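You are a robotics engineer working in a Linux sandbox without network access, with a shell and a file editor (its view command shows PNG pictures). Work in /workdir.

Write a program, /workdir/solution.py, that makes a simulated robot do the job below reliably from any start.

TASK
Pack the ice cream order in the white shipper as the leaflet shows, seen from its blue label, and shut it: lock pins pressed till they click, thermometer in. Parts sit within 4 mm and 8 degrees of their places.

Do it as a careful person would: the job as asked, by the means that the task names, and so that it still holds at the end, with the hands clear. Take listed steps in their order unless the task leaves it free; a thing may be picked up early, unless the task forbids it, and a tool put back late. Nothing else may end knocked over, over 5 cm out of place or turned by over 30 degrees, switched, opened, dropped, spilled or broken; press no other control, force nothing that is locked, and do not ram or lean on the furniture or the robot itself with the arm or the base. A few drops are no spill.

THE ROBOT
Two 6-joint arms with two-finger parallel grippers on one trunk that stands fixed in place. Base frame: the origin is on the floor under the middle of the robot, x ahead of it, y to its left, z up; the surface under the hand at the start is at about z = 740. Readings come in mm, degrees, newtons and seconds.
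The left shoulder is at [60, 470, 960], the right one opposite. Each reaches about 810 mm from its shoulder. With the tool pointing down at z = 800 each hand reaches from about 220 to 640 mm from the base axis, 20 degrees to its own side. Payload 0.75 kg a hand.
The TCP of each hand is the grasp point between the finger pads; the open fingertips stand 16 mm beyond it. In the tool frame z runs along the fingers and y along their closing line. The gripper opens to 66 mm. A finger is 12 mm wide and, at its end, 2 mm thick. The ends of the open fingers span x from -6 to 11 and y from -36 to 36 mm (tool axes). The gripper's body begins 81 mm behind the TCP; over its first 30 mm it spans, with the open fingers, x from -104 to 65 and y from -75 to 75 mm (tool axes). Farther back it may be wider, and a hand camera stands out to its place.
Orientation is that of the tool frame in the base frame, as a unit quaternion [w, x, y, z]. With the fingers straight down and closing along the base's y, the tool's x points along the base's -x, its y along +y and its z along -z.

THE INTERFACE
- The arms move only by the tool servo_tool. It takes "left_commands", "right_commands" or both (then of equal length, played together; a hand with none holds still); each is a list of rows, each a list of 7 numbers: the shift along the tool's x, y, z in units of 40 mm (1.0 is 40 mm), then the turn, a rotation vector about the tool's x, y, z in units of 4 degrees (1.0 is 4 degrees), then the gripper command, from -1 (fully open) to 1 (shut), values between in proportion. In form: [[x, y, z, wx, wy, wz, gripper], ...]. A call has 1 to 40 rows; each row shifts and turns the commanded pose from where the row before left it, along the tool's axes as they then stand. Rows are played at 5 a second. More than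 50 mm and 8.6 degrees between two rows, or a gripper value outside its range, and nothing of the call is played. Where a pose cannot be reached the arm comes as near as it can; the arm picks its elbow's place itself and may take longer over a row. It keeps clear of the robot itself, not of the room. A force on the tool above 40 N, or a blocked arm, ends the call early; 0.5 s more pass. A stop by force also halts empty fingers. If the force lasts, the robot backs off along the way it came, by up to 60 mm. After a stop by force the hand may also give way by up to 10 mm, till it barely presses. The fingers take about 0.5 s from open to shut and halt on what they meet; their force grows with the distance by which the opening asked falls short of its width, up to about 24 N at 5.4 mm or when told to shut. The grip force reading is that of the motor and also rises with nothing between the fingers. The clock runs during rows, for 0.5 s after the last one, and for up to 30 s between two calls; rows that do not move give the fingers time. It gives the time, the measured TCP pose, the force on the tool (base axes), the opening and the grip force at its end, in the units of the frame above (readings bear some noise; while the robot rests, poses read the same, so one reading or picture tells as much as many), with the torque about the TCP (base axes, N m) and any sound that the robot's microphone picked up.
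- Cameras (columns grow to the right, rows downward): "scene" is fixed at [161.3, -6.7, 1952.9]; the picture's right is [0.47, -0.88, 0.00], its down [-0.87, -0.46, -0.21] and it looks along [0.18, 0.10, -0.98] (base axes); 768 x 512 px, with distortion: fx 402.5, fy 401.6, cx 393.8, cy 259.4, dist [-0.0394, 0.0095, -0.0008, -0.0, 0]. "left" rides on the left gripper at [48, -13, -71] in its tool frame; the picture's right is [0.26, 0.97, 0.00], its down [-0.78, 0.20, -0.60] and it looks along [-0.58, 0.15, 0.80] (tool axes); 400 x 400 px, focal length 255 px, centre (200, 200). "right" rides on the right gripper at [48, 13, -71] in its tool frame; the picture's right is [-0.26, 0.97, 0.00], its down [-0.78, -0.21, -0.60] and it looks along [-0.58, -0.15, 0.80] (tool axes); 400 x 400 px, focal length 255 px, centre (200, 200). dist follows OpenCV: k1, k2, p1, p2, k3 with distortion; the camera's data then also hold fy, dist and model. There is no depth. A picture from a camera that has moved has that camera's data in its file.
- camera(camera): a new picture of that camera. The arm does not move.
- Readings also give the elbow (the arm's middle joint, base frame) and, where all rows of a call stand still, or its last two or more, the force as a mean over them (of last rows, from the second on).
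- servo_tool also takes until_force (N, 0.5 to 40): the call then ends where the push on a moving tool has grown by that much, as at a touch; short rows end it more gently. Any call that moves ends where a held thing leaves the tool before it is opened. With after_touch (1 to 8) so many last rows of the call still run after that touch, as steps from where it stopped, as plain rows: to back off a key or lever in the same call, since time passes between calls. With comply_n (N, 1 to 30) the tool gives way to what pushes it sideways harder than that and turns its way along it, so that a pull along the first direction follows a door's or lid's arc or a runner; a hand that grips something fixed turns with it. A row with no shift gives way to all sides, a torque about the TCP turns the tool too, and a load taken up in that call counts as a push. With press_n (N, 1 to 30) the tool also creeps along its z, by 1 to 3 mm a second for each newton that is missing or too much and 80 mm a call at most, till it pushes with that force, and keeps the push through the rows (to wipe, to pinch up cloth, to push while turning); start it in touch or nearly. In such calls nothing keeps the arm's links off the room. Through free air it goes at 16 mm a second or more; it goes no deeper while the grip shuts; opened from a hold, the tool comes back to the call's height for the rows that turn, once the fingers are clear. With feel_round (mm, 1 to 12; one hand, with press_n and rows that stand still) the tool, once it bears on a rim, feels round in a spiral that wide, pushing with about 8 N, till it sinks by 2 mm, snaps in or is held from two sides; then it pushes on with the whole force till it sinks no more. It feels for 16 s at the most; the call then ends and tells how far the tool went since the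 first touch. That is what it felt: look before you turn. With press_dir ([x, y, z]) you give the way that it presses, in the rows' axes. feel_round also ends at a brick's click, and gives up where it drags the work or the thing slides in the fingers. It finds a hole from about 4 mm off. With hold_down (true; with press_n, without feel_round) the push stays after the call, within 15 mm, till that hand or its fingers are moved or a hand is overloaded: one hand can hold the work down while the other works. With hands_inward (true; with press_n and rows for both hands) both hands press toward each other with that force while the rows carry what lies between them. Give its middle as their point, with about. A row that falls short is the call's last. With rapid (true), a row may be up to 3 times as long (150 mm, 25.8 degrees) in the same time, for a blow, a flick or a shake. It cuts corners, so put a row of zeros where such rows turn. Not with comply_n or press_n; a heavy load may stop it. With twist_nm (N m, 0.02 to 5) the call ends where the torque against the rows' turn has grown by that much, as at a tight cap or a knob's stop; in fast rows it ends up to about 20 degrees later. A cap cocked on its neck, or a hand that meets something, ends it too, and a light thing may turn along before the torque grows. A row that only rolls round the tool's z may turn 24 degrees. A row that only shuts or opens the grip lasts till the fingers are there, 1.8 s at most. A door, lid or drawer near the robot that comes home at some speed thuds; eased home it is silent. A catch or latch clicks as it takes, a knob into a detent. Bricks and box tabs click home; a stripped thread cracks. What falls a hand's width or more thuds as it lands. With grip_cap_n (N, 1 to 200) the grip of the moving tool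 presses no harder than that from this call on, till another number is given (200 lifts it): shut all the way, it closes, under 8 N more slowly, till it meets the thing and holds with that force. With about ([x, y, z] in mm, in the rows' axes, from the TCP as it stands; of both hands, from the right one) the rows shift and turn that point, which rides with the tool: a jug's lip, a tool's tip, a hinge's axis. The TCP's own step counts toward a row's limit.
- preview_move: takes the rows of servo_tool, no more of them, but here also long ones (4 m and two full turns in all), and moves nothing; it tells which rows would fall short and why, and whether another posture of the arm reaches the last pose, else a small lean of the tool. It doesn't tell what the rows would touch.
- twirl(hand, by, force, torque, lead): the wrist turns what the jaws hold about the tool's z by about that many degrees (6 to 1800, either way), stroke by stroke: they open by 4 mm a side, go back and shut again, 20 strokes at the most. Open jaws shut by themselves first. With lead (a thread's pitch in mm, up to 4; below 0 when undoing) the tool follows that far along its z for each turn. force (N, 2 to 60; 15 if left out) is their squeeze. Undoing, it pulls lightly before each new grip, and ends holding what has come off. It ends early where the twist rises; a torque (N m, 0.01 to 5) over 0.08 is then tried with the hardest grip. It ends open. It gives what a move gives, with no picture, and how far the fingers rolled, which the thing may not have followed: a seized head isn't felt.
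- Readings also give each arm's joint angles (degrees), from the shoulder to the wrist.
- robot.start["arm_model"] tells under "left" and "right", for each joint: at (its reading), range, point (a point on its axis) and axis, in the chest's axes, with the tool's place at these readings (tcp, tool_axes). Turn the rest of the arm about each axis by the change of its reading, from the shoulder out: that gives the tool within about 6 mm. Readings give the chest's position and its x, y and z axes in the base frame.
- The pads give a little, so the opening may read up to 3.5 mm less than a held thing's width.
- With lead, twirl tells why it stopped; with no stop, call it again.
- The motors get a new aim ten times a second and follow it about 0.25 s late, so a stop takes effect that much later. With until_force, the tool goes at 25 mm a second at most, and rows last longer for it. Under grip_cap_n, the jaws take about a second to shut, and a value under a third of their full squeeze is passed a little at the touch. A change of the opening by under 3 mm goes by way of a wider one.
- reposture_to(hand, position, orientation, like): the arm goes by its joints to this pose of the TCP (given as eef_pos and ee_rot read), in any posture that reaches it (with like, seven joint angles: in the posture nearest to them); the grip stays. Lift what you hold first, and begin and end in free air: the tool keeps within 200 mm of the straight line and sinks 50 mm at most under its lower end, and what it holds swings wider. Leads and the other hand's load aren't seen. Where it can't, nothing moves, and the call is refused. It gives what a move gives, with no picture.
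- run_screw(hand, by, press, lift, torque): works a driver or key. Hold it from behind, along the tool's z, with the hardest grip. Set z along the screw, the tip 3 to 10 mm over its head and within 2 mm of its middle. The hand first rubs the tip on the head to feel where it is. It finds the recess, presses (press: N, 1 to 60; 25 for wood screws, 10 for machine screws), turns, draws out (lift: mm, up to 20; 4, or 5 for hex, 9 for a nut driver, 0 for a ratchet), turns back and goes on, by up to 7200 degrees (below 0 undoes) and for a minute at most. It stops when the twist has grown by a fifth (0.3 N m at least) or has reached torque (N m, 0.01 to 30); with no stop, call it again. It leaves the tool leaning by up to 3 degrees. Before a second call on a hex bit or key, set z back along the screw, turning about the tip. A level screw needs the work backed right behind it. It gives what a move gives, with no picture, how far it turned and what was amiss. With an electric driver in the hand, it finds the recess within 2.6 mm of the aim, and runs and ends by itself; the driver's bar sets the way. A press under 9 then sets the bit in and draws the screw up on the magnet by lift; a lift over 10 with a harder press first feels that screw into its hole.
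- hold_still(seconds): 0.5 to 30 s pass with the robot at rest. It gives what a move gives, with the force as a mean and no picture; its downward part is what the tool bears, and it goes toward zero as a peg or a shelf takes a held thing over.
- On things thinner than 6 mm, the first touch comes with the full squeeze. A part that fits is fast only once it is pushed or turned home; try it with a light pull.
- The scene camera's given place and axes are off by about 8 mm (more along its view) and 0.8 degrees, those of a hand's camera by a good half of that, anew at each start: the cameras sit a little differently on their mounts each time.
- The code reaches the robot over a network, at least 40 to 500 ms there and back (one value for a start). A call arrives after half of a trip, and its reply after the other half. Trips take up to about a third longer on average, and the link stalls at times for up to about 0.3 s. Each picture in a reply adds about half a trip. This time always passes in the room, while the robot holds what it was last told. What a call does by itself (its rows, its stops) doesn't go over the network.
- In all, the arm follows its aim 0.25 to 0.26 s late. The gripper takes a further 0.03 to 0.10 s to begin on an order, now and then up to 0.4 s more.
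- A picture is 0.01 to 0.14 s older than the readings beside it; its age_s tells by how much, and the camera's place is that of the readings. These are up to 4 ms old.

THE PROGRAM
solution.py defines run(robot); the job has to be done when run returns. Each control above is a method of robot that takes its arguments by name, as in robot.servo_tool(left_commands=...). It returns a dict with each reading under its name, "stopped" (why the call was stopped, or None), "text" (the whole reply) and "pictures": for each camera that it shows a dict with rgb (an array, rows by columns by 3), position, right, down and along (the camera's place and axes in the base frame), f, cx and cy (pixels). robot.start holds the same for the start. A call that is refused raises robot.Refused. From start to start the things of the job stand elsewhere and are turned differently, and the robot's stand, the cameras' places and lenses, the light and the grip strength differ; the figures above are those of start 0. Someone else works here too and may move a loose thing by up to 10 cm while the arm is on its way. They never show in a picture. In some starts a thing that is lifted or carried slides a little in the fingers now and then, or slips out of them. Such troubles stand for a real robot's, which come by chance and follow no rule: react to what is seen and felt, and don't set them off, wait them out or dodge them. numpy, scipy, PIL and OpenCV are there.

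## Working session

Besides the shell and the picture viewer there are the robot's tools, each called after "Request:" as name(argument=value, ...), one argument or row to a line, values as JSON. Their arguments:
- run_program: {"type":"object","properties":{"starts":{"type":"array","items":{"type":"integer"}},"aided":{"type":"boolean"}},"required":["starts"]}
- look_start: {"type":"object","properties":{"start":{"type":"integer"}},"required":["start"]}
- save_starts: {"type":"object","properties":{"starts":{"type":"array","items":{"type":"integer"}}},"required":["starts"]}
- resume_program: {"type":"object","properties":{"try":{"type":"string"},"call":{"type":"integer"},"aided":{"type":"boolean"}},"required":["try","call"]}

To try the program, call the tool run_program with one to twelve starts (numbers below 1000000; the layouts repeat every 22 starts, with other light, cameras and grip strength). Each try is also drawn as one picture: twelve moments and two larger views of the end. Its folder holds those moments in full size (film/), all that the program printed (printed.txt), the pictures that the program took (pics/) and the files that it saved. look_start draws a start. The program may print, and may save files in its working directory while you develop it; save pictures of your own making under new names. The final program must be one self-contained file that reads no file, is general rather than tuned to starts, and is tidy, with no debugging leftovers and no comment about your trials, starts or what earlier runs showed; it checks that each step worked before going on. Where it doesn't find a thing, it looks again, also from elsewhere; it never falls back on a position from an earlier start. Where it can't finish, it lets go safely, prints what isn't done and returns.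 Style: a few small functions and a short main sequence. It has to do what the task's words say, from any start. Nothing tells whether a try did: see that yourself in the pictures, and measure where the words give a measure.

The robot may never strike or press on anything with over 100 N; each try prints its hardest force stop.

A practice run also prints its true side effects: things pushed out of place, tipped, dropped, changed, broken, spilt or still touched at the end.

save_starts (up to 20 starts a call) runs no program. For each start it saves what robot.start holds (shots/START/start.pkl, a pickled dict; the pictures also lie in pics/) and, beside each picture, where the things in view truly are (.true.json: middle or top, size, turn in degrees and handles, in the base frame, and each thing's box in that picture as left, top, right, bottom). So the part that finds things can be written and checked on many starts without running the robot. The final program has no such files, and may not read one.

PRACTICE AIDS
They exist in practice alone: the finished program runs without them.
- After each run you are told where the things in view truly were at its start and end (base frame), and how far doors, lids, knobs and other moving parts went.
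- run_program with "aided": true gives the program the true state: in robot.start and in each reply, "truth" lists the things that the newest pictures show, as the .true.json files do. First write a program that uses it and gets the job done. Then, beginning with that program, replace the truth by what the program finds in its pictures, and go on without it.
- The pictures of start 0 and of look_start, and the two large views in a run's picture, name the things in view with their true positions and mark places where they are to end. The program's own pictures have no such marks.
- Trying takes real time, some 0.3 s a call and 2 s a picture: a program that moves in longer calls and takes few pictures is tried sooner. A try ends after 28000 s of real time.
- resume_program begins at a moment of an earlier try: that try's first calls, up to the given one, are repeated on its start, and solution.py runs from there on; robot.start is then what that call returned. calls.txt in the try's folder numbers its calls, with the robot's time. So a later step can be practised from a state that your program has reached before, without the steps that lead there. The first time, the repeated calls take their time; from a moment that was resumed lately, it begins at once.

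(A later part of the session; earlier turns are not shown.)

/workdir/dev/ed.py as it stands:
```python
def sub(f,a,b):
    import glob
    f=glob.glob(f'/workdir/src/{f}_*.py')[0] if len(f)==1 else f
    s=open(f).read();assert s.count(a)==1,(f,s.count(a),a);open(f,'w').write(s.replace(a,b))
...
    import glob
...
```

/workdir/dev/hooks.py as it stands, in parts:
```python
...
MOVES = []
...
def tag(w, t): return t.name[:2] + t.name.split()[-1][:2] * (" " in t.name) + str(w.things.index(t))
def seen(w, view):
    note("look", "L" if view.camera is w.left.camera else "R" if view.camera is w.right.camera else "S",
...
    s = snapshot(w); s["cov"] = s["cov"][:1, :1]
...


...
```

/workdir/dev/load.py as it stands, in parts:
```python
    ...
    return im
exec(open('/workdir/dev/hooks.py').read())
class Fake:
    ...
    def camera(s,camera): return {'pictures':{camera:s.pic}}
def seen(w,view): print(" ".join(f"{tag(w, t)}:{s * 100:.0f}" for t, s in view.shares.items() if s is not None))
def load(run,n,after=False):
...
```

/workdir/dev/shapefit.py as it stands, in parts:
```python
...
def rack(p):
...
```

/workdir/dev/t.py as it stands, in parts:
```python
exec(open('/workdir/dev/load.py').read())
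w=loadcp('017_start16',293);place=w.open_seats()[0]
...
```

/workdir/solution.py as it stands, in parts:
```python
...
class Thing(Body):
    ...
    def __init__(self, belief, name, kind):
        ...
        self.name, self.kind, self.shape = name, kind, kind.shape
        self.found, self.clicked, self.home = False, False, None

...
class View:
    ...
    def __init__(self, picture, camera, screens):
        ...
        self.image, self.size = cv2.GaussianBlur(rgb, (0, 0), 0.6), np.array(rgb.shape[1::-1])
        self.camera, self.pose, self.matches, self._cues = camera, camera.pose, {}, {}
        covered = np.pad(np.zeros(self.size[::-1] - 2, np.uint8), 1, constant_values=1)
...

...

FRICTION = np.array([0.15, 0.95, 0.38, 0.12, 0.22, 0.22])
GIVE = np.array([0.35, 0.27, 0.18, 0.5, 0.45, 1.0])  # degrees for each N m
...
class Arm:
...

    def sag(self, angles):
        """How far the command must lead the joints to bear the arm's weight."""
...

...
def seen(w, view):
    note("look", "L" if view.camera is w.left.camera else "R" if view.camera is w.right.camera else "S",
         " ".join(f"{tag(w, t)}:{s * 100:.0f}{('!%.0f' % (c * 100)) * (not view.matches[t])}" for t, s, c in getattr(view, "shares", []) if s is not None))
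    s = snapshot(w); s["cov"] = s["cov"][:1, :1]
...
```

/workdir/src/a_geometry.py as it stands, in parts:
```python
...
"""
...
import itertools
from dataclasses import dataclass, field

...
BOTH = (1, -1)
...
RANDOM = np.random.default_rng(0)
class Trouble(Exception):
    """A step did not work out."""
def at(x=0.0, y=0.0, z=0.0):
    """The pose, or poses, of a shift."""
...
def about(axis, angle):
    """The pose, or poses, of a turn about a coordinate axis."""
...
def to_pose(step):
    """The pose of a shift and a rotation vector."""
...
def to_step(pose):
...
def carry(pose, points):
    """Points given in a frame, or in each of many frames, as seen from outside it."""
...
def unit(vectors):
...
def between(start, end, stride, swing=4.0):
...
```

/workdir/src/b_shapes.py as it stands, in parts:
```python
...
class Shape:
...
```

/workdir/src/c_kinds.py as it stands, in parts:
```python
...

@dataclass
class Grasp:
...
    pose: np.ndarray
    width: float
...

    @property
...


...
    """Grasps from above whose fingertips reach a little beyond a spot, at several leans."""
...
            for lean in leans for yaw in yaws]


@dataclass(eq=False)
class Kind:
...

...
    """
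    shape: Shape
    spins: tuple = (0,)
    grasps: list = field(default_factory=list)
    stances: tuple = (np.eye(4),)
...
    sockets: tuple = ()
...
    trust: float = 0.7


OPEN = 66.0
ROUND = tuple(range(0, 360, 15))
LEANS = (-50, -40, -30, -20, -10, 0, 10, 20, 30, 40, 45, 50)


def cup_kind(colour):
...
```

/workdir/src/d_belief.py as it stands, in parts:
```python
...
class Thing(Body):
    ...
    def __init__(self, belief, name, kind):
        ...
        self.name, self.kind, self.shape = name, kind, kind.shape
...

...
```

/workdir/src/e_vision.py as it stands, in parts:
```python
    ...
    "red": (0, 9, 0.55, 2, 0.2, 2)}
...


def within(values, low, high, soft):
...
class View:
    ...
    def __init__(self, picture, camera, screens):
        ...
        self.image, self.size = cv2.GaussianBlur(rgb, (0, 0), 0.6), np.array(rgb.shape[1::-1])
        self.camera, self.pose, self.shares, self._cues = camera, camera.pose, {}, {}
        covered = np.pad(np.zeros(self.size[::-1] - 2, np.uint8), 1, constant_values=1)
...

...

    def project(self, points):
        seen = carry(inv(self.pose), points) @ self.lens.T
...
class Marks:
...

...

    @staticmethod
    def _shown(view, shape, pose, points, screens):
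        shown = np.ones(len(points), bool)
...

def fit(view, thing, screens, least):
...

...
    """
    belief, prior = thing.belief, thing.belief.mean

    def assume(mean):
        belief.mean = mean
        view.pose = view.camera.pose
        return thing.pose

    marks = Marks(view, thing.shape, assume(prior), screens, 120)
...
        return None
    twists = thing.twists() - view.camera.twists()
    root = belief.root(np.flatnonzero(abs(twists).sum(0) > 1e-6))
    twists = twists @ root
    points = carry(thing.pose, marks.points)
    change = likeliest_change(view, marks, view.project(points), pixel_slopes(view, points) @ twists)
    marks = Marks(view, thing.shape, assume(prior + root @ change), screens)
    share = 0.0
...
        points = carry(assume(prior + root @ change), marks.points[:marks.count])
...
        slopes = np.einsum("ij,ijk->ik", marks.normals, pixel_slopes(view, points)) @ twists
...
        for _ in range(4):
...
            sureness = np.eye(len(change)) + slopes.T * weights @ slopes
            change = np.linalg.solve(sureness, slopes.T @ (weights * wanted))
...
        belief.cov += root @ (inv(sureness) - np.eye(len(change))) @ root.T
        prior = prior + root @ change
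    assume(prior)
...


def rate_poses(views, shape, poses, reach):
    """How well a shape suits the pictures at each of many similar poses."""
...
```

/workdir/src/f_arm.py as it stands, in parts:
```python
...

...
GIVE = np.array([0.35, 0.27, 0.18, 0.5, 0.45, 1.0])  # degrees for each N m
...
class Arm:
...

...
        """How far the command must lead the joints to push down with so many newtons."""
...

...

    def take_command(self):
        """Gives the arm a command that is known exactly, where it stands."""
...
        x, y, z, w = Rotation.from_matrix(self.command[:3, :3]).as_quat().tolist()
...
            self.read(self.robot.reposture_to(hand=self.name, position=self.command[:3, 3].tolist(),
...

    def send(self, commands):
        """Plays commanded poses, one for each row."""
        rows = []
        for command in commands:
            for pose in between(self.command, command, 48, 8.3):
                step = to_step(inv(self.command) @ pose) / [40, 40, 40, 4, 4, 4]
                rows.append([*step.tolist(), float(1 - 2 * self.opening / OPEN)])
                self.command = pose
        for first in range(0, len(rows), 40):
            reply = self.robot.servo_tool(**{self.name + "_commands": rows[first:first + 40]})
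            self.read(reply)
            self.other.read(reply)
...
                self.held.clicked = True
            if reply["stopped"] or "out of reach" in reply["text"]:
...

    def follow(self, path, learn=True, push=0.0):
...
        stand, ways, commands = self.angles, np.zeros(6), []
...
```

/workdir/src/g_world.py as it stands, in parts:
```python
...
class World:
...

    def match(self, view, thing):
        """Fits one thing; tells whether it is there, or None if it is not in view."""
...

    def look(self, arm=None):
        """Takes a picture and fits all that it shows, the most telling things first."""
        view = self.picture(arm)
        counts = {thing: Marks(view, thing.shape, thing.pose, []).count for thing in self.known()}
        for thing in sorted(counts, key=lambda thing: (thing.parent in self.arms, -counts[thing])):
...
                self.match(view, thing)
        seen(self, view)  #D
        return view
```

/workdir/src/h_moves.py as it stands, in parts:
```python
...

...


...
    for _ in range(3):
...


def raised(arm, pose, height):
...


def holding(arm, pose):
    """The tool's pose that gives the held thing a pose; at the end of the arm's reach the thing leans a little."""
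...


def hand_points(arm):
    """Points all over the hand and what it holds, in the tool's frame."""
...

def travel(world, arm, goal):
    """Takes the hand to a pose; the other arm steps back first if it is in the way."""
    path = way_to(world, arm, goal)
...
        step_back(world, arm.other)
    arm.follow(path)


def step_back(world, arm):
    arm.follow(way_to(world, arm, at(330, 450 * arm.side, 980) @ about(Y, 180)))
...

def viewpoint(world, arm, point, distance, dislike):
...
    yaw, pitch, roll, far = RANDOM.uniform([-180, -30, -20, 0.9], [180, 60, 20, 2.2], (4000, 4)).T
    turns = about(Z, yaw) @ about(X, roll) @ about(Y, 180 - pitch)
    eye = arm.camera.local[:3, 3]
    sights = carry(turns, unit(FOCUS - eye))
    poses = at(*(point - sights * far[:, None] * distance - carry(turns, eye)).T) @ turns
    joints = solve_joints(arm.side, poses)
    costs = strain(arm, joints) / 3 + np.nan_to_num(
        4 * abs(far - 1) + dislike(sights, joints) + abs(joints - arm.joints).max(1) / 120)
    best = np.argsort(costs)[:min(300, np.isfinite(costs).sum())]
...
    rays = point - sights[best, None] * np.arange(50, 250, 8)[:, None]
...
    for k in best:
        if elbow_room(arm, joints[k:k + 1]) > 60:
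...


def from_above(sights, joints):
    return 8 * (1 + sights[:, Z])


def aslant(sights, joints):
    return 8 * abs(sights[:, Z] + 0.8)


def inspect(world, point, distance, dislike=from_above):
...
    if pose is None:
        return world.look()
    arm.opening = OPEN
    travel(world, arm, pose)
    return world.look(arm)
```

View /workdir/tmp/a.png

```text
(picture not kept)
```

```bash
cd /workdir && mkdir -p old && cp -r src old/src_017 && python - <<'E'
import sys,re; sys.path.insert(0,'dev')
from ed import sub
def cut(f,a,b,new):
    import glob
    f=glob.glob(f'/workdir/src/{f}_*.py')[0];s=open(f).read();i=s.index(a);j=s.index(b,i) if b else len(s);open(f,'w').write(s[:i]+new+s[j:])
open('dev/ed.py','a').write('''def cut(f,a,b,new):
    import glob
    f=glob.glob(f'/workdir/src/{f}_*.py')[0];s=open(f).read();i=s.index(a);j=s.index(b,i) if b else len(s);open(f,'w').write(s[:i]+new+s[j:])
''')
# ---- kinds
cut('c','@dataclass\nclass Grasp',None,'''@dataclass
class Grasp:
    """The tool's pose in a thing's frame, the width held, and a cost."""
    pose: np.ndarray
    width: float
    cost: float = 0.0

    @property
    def opening(self):
        return min(self.width + 15, OPEN)


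def grasps(spot, beyond, width, leans, yaws=(0,), cost=lambda lean: 0.0):
    """Grasps from above whose fingertips reach a little beyond a spot, at several leans."""
    return [Grasp(at(*spot) @ about(Z, yaw) @ about(Y, 180 - lean) @ at(*[0, 0, beyond] - FINGERTIP), width, cost(lean))
            for lean in leans for yaw in yaws]


@dataclass(eq=False)
class Kind:
    """A kind of thing.

    spins are the turns that leave it the same, stances the ways it may be found on a surface, rests the ways
    it may be left there, and sockets its places in the rack. trust tells how exact its edges are.
    """
    shape: Shape
    spins: tuple = (0,)
    grasps: list = field(default_factory=list)
    stances: tuple = (np.eye(4),)
    rests: tuple = (np.eye(4),)
    sockets: tuple = ()
    weight: float = 0.0
    trust: float = 0.7


OPEN = 66.0
ROUND = tuple(range(0, 360, 15))
LEANS = (-50, -40, -30, -20, -10, 0, 10, 20, 30, 40, 45, 50)


def cup_kind(colour):
    return Kind(Shape([drum(0, 42, 22.1, 26.1, colour), drum(42, 52.1, 27.1, 27.1, colour)], rounding=0.15), ROUND,
                grasps((0, 0, 46), 7, 54, LEANS), (np.eye(4), at(-26, 0, 22) @ about(Y, 83.3)), weight=0.7)


def divider_kind(shape, hold, sockets):
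    return Kind(shape, (0, 180), grasps((hold, 0, 30), 8, 4, LEANS[3:10]), rests=(), sockets=sockets)


def peg_kind(solids, sockets, standing):
    """A stem under a head. It is best held so aslant that the hand's camera sees the stem."""
    (radius, _, neck), top = solids[-1].corners[0], solids[-1].corners[-1, Z]
    rests = at(-(neck + top) / 2, 0, radius) @ about(Y, 90), at(z=top) @ about(Y, 180)
    choices = grasps((0, 0, (neck + top) / 2), 5, 2 * radius, (-140, -135, -130, -90, -45, *LEANS, 90, 130, 135, 140, 180),
                     cost=lambda lean: np.clip((radius + 8 - lean) / 10, 0, 3) * (lean > -90))
    return Kind(Shape(solids, rounding=0.18), ROUND, choices, (np.eye(4),) * standing + rests, rests,
                tuple(at(*socket) @ at(z=-neck) for socket in sockets))


SHIPPER = Kind(shipper_shape(), grasps=[
    grasp for s in BOTH for grasp in grasps((0, 108 * s, 72), 10, 18, LEANS[4:9], yaws=(0, 180))
    + grasps((141 * s, 48, 72), 10, 18, LEANS[4:9], yaws=(90, 270))
    + grasps((141 * s, -48, 72), 10, 18, LEANS[4:9], yaws=(90, 270))])
LID = Kind(lid_shape(), (0, 180), grasps((0, 0, 47), 6, 44, LEANS[3:9]), weight=1.2)
RACK = Kind(rack_shape(), trust=0.25)
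TRAY = Kind(tray_shape(), trust=0.12)
LONG = divider_kind(divider_shape(104, (-33, 33), (20, 40)), 0, RACK_SLOTS[:1])
SHORT = divider_kind(divider_shape(71, (0,), (0, 20)), -26, RACK_SLOTS[1:])
CUPS = {"strawberry": cup_kind("pink"), "chocolate": cup_kind("brown"), "pistachio": cup_kind("green")}
BRICK = Kind(Shape([block(-74.6, 74.6, -8.6, 8.6, 0.4, 81.6, "ice")]), (0, 180),
             [grasp for x in (0, -15, -30, -45) for grasp in grasps((x, 0, 74), 6, 18, LEANS[3:], cost=lambda _: x * x / 250)],
             weight=2.1)
PIN = peg_kind([drum(0, 4, 2.2, 3.67), drum(4, 27, 3.67, 3.67, "red"), drum(27, 47, 9.88, 9.88, "red")], PIN_SOCKETS, True)
THERMOMETER = peg_kind([drum(0, 44.5, 2.5, 2.5), drum(44.5, 58.3, 18.92, 18.92)], [DIAL_SOCKET], False)


''')
# ---- belief
sub('d','self.found, self.clicked, self.home = False, False, None','self.found, self.misses, self.clicked, self.home = False, 0, False, None')
# ---- vision
cut('e','def fit(','def rate_poses','''def fit(view, thing, screens, least):
    """Lays the thing's edges on the picture and, if they and its colour match well enough, learns from that.

    Gives the share of the edges that match, or None if too little of the thing is in view to tell.
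    """
    belief, prior = thing.belief, thing.belief.mean

    def assume(mean):
        belief.mean = mean
        view.pose = view.camera.pose
        return thing.pose

    marks = Marks(view, thing.shape, assume(prior), screens, 120)
    if marks.count < FEW:
        return None
    twists = thing.twists() - view.camera.twists()
    root = belief.root(np.flatnonzero(abs(twists).sum(0) > 1e-6))
    twists = twists @ root
    points = carry(thing.pose, marks.points)
    change = likeliest_change(view, marks, view.project(points), pixel_slopes(view, points) @ twists)
    marks = Marks(view, thing.shape, assume(prior + root @ change), screens)
    share = 0.0
    for reach in (3, 2, 1.5, 1.5) * (marks.count >= FEW):
        points = carry(assume(prior + root @ change), marks.points[:marks.count])
        leeway = 0.7 + 0.3 * view.lens[0, 0] / np.median(norm(points - view.pose[:3, 3], axis=1))
        offsets, distinct = view.nearest_edges(view.project(points), marks.normals, reach * leeway)
        slopes = np.einsum("ij,ijk->ik", marks.normals, pixel_slopes(view, points)) @ twists
        wanted, trust = offsets + slopes @ change, thing.kind.trust * np.where(marks.crowded, 0.15, 1) / leeway ** 2
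        for _ in range(4):
            weights = trust * distinct / (1 + np.square((wanted - slopes @ change) * 3 / reach / leeway))
            sureness = np.eye(len(change)) + slopes.T * weights @ slopes
            change = np.linalg.solve(sureness, slopes.T @ (weights * wanted))
        share = np.mean((abs(wanted - slopes @ change) < leeway) & (distinct > 0)) / (1 - 0.35 * np.mean(distinct == 0))
    share *= min(marks.tint(view, thing.pose) / 0.25, 1)
    if share >= least:
        belief.cov += root @ (inv(sureness) - np.eye(len(change))) @ root.T
        prior = prior + root @ change
    assume(prior)
    return share if share >= least or marks.count >= 2 * FEW else None


''')
sub('e','WAYS = 8\n','WAYS = 8  # directions of edges that are told apart\nFEW = 8  # fewer points than this tell nothing\n')
sub('e','''    @staticmethod
    def _shown''','''    def tint(self, view, pose):
        """The share of the points meant to be neither white nor dark that show their colour; 1 if they are few."""
        vivid = self.layers >= WAYS + 2
        shares = view.cues(-1)[(self.layers[vivid], *view.pixels(view.project(carry(pose, self.points[vivid]))))]
        return shares.mean() if len(shares) >= FEW else 1.0

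    @staticmethod
    def _shown''')
# ---- arm
sub('f','FRICTION = np.array([0.15, 0.95, 0.38, 0.12, 0.22, 0.22])','FRICTION = np.array([0.15, 0.42, 0.38, 0.12, 0.22, 0.18])')
sub('f','OPEN = 66.0\n','')
cut('f','    def sag(',None,'''    def bearing(self, angles, push):
        """How far the command must lead the joints to push down with so many newtons."""
        heights = carry(tool_pose(self.side, angles + np.eye(7, 6)), FINGERTIP)[:, Z]
        return -GIVE * push * np.degrees(heights[:6] - heights[6]) / 1000

    def lead(self, angles, ways=0):
        """The command that holds the joints at these angles against their load, and their friction in these ways."""
        lever = 0.65 * np.sin(np.radians(angles[1] + 11)) + 0.43 * np.sin(np.radians(angles[1] + angles[2]))
        sag = self.bearing(angles, self.held.kind.weight if self.held else 0) + [0, 1.45 * lever, 0.35, 0, 0, 0]
        return angles + self.bias - sag + ways * (self.friction + [0, 0.65 * abs(sag[1]), 0, 0, 0, 0])

    def take_command(self):
        """Gives the arm a command that is known exactly, where it stands."""
        self.bias = np.array([0, -0.2, 0, 0, 0, 0])
        self.command = tool_pose(self.side, self.lead(self.angles))
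        x, y, z, w = Rotation.from_matrix(self.command[:3, :3]).as_quat().tolist()
        with contextlib.suppress(self.robot.Refused):
            self.read(self.robot.reposture_to(hand=self.name, position=self.command[:3, 3].tolist(),
                                              orientation=[w, x, y, z], like=np.insert(self.angles, 2, 0).tolist()))

    def send(self, commands):
        """Plays commanded poses, one for each row."""
        rows = []
        for command in commands:
            for pose in between(self.command, command, 48, 8.3):
                step = to_step(inv(self.command) @ pose) / [40, 40, 40, 4, 4, 4]
                rows.append([*step.tolist(), float(1 - 2 * self.opening / OPEN)])
                self.command = pose
        for first in range(0, len(rows), 40):
            reply = self.robot.servo_tool(**{self.name + "_commands": rows[first:first + 40]})
            self.read(reply)
            self.other.read(reply)
            if self.held and any(sound in str(reply.get("heard")) for sound in ("snap", "click")):
                self.held.clicked = True
            if reply["stopped"] or "out of reach" in reply["text"]:
                self.take_command()
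                raise Trouble(f"the {self.name} arm did not get there ({reply['stopped'] or 'out of reach'})")

    def follow(self, path, learn=True, push=0.0):
        """Goes through true joint angles, leading each joint by its friction, and rests without that lead."""
        stand, ways, commands = self.angles, np.zeros(6), []
        start = self.angles  #D
        path = np.unwrap([stand, *(np.asarray(path) - self.error)], period=360, axis=0)[1:]
        for angles in np.clip(path, JOINT_LOW - 4, JOINT_HIGH + 4):
            moves = abs(angles - stand) > 0.045
            ways, stand = np.where(moves, np.sign(angles - stand), ways), np.where(moves, angles, stand)
            commands.append(self.lead(angles, ways))
        commands += [commands[-1]] * 2 + [self.lead(angles)]
        self.send(tool_pose(self.side, commands + self.bearing(angles, push)))
        short = np.clip((angles - self.angles) * ways, -0.6, 0.6)
        MOVES.append((self.side, learn, start, angles, self.angles, ways, self.lead(angles) - angles, self.lead(angles, 1) - self.lead(angles)))  #D
        if learn:
            self.bias += short * ways * 0.3
            self.friction = np.clip(self.friction + short * 0.1, FRICTION / 3, FRICTION * 2.5)

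    def slide(self, pose, stride=12.0, learn=True):
        """Goes straight to a true pose."""
        path = solve_joints(self.side, between(self.pose, pose, stride))
        if np.isnan(path).any():
            raise Trouble(f"the {self.name} arm does not reach that far")
        self.follow(path, learn)

    def settle(self, pose, leeway, stride=12.0):
        """Goes straight to a true pose and corrects till it is there."""
        for limit in (18, 11, 9, 9):
            self.slide(pose, stride)
            miss = (self.pose - pose)[:3, 3]
            if norm(miss) > limit:
                raise Trouble(f"something is in the {self.name} hand's way")
            if norm(miss * [1, 1, 0.5]) < leeway:
                break

    def grip(self, opening):
        self.opening = float(np.clip(opening, 0, OPEN))
        self.send([self.command] * 2)


def joint_way(side, start, end):
    """Joint angles from start to end, a row apart; slower at both ends and where the arm is stretched."""
    poses = tool_pose(side, np.linspace(start, end, 9))
    steps = to_step(inv(poses[:-1]) @ poses[1:])
    rows = 8 * max(norm(steps[:, :3], axis=1).max() / 36, norm(steps[:, 3:], axis=1).max() / 7.5, 0.01)
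    shares = [0.0]
    while (share := shares[-1]) < 1:
        elbow = start[2] + share * (end[2] - start[2])
        pace = np.clip(min((elbow - 16) / 34, 0.4 + 0.4 * rows * min(share, 1 - share)), 0.25, 1)
        shares.append(min(share + pace / rows, 1))
    return start + np.outer(shares[1:], end - start)


''')
sub('a','import itertools\n','import contextlib\nimport itertools\n')
# ---- world
cut('g','    def match(','        seen(self','''    def match(self, view, thing):
        """Fits one thing; tells whether it is there, or None if it is not in view."""
        share = view.shares[thing] = fit(view, thing, self.parts(thing), MATCH)
        if share is not None:
            thing.misses = 0 if share >= MATCH else thing.misses + 1
        return view.shows(thing)

    def look(self, arm=None):
        """Takes a picture and fits all that it shows, the most telling things first."""
        view = self.picture(arm)
        counts = {thing: Marks(view, thing.shape, thing.pose, []).count for thing in self.known()}
        for thing in sorted(counts, key=lambda thing: (thing.parent in self.arms, -counts[thing])):
            if counts[thing] >= FEW:
                self.match(view, thing)
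''')
sub('g','MATCH = 0.55\n\n\n','')
sub('e','FEW = 8 ','MATCH = 0.55  # the share of its edges that shows a thing to be there\nFEW = 8 ')
sub('e','self.pose, self.matches,','self.pose, self.shares,')
sub('e','''    def project(self''','''    def shows(self, thing, least=MATCH):
        """Whether the thing was found where it was believed to be, or None if it is not in view."""
        share = self.shares.get(thing)
        return None if share is None else bool(share >= least)

    def project(self''')
# ---- moves
cut('h','def raised(','def hand_points','''def homeward(arm, tool):
    """The way from the wrist to the shoulder."""
    return SHOULDER * [1, arm.side, 1] - carry(tool, [0, 0, -HAND])


def reaching(arm, tool, pivot, span):
    """The tool's pose, leant about a pivot as far as it takes to keep the wrist within a span of the shoulder."""
    for _ in range(3):
        way = homeward(arm, tool)
        axis = np.cross(carry(tool, [0, 0, -HAND]) - pivot, unit(way))
        lean = min(np.degrees(max(norm(way) - span, 0) / norm(axis)), 10)
        tool = to_pose(np.r_[pivot, unit(axis) * lean]) @ at(*-pivot) @ tool
    way = homeward(arm, tool)
    return at(*unit(way) * max(norm(way) - span, 0)) @ tool


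def raised(arm, pose, height):
    """The pose lifted by a height, without stretching the arm any further if it is near its full length."""
    lifted = at(z=height) @ pose
    return reaching(arm, lifted, lifted[:3, 3], np.clip(norm(homeward(arm, pose)), 596, 600.5))


def holding(arm, pose):
    """The tool's pose that gives the held thing a pose; at the end of the arm's reach the thing leans a little."""
    return reaching(arm, pose @ inv(arm.held.local), pose[:3, 3], 599)


''')
cut('h','def travel(','def step_back','''def travel(world, arm, goal):
    """Takes the hand to a pose; the other arm steps back first if it is in the way."""
    path = way_to(world, arm, goal)
    if elbow_room(arm, path).min() < 45:
        step_back(world, arm.other)
    arm.follow(path)


''')
cut('h','def viewpoint(',None,'''def viewpoint(world, arm, point, distance, dislike):
    """A cost and a free pose from which the arm's camera sees the point; dislike rates sight lines and postures."""
    yaw, pitch, roll, far = RANDOM.uniform([-180, -30, -20, 0.9], [180, 60, 20, 2.2], (4000, 4)).T
    turns = about(Z, yaw) @ about(X, roll) @ about(Y, 180 - pitch)
    eye = arm.camera.local[:3, 3]
    sights = carry(turns, unit(FOCUS - eye))
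    poses = at(*(point - sights * far[:, None] * distance - carry(turns, eye)).T) @ turns
    joints = solve_joints(arm.side, poses)
    costs = strain(arm, joints) / 3 + np.nan_to_num(
        4 * abs(far - 1) + dislike(sights, joints) + abs(joints - arm.joints).max(1) / 120)
    best = np.argsort(costs)[:min(300, np.isfinite(costs).sum())]
    terrain, points = world.terrain(), carry(poses[best], np.vstack([finger_points(OPEN), PALM_POINTS]))
    rays = point - sights[best, None] * np.arange(50, 250, 8)[:, None]
    best = best[(terrain.gap(points, 22) > 25) & (abs(points[..., X] - 445).max(1) < 295) & (terrain.gap(rays, 4) > 0)]
    for k in best:
        if elbow_room(arm, joints[k:k + 1]) > 60:
            if not arm.other.held or elbow_room(arm, way_to(world, arm, poses[k])).min() >= 45:
                return costs[k], poses[k]
    return np.inf, None


def from_above(sights, joints):
    return 8 * (1 + sights[:, Z])


def aslant(sights, joints):
    return 8 * abs(sights[:, Z] + 0.8)


def inspect(world, point, distance, dislike=from_above):
    """A view of a point by the free arm that can see it best, or else by the scene camera."""
    choices = [(*viewpoint(world, arm, point, distance, dislike), arm) for arm in world.arms if not arm.held]
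    _, pose, arm = min(choices, key=lambda choice: choice[0])
    if pose is None:
        return world.look()
    arm.opening = OPEN
    travel(world, arm, pose)
    return world.look(arm)


''')
sub('dev/hooks.py','''" ".join(f"{tag(w, t)}:{s * 100:.0f}{('!%.0f' % (c * 100)) * (not view.matches[t])}" for t, s, c in getattr(view, "shares", []) if s is not None))''','''" ".join(f"{tag(w, t)}:{s * 100:.0f}{'!' * bool(s < MATCH)}" for t, s in view.shares.items() if s is not None))''')
sub('dev/load.py','''for t, s, c in getattr(view, "shares", []) if''','''for t, s in view.shares.items() if''')
E
python - <<'E'
import pickle
s=pickle.load(open('/workdir/shots/0/start.pkl','rb'));m=s['arm_model']['left'];print(str(m)[:600])
E
grep -o "dial thermometer[^;]*" runs/017_start4/*.txt | head -3; python -c "
import json;print([q['centre'] for q in json.load(open('/workdir/shots/4/pics/000_scene.true.json'))['things'] if 'therm' in q['name']])"
```

```text
{'at': [43.04, 17.81, 0.0, 81.33, -0.05, 81.75, 42.96], 'range': [[-175.0, 175.0], [-104.0, 70.0], [0.0, 0.0], [2.0, 178.0], [-175.0, 175.0], [-105.0, 126.0], [-175.0, 175.0]], 'point': [[60.0, 470.0, -48.0], [60.0, 470.0, 0.0], [60.0, 470.0, 0.0], [168.5, 368.7, 267.4], [312.8, 233.9, 235.6], [385.0, 166.5, 219.7], [383.8, 167.7, 115.0]], 'axis': [[0.0, 0.0, -1.0], [0.6825, 0.7309, 0.0], [0.0, 0.0, 0.0], [0.6825, 0.7309, 0.0], [-0.7216, 0.6739, 0.1589], [0.6826, 0.7308, 0.0008], [0.0108, -0.0112, 0.9999]], 'slides': [False, False, False, False, False, False, False], 'tcp': [382.9, 168.8, 20.0
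[[551.0, 331.0, 769.0]]
```

```bash
cd /workdir && ls src dev && wc -l src/* && cat build.sh
```

```text
dev:
c.sh
e1.py
e2.py
e3.py
e4.py
e5.py
e6.py
e7.py
e8.py
ed.py
f1.py
f2.py
f3.py
f4.py
f5.py
f6.py
f7.py
fit0.py
held.py
hooks.py
ideal.py
k.py
lay.py
leaf.py
load.py
m.py
m2.py
m3.py
m4.py
models0.py
n.sh
ortho.py
replay.py
shapefit.py
show.py
t.py
t2.py
tdrag.py
tfind.py
tm.py
tth.py
v.py
xlib.py

src:
a_geometry.py
b_shapes.py
c_kinds.py
d_belief.py
e_vision.py
f_arm.py
g_world.py
h_moves.py
i_find.py
j_plan.py
k_skills.py
l_drag.py
z_main.py
  119 src/a_geometry.py
  220 src/b_shapes.py
   78 src/c_kinds.py
   84 src/d_belief.py
  263 src/e_vision.py
  158 src/f_arm.py
  128 src/g_world.py
  135 src/h_moves.py
  170 src/i_find.py
   81 src/j_plan.py
  210 src/k_skills.py
  110 src/l_drag.py
   57 src/z_main.py
 1813 total
#!/bin/bash
# ./build.sh        -> solution.py with development hooks (notes.txt, d/ snapshots)
# ./build.sh final  -> clean solution.py (lines ending in #D dropped)
cd /workdir
if [ "$1" = final ]; then cat src/*.py | grep -v '#D$' > solution.py; else cat src/*.py dev/hooks.py > solution.py; echo "RESUME = '$1'" >> solution.py; fi
python -c "import ast;ast.parse(open('solution.py').read())" && wc -l solution.py
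```

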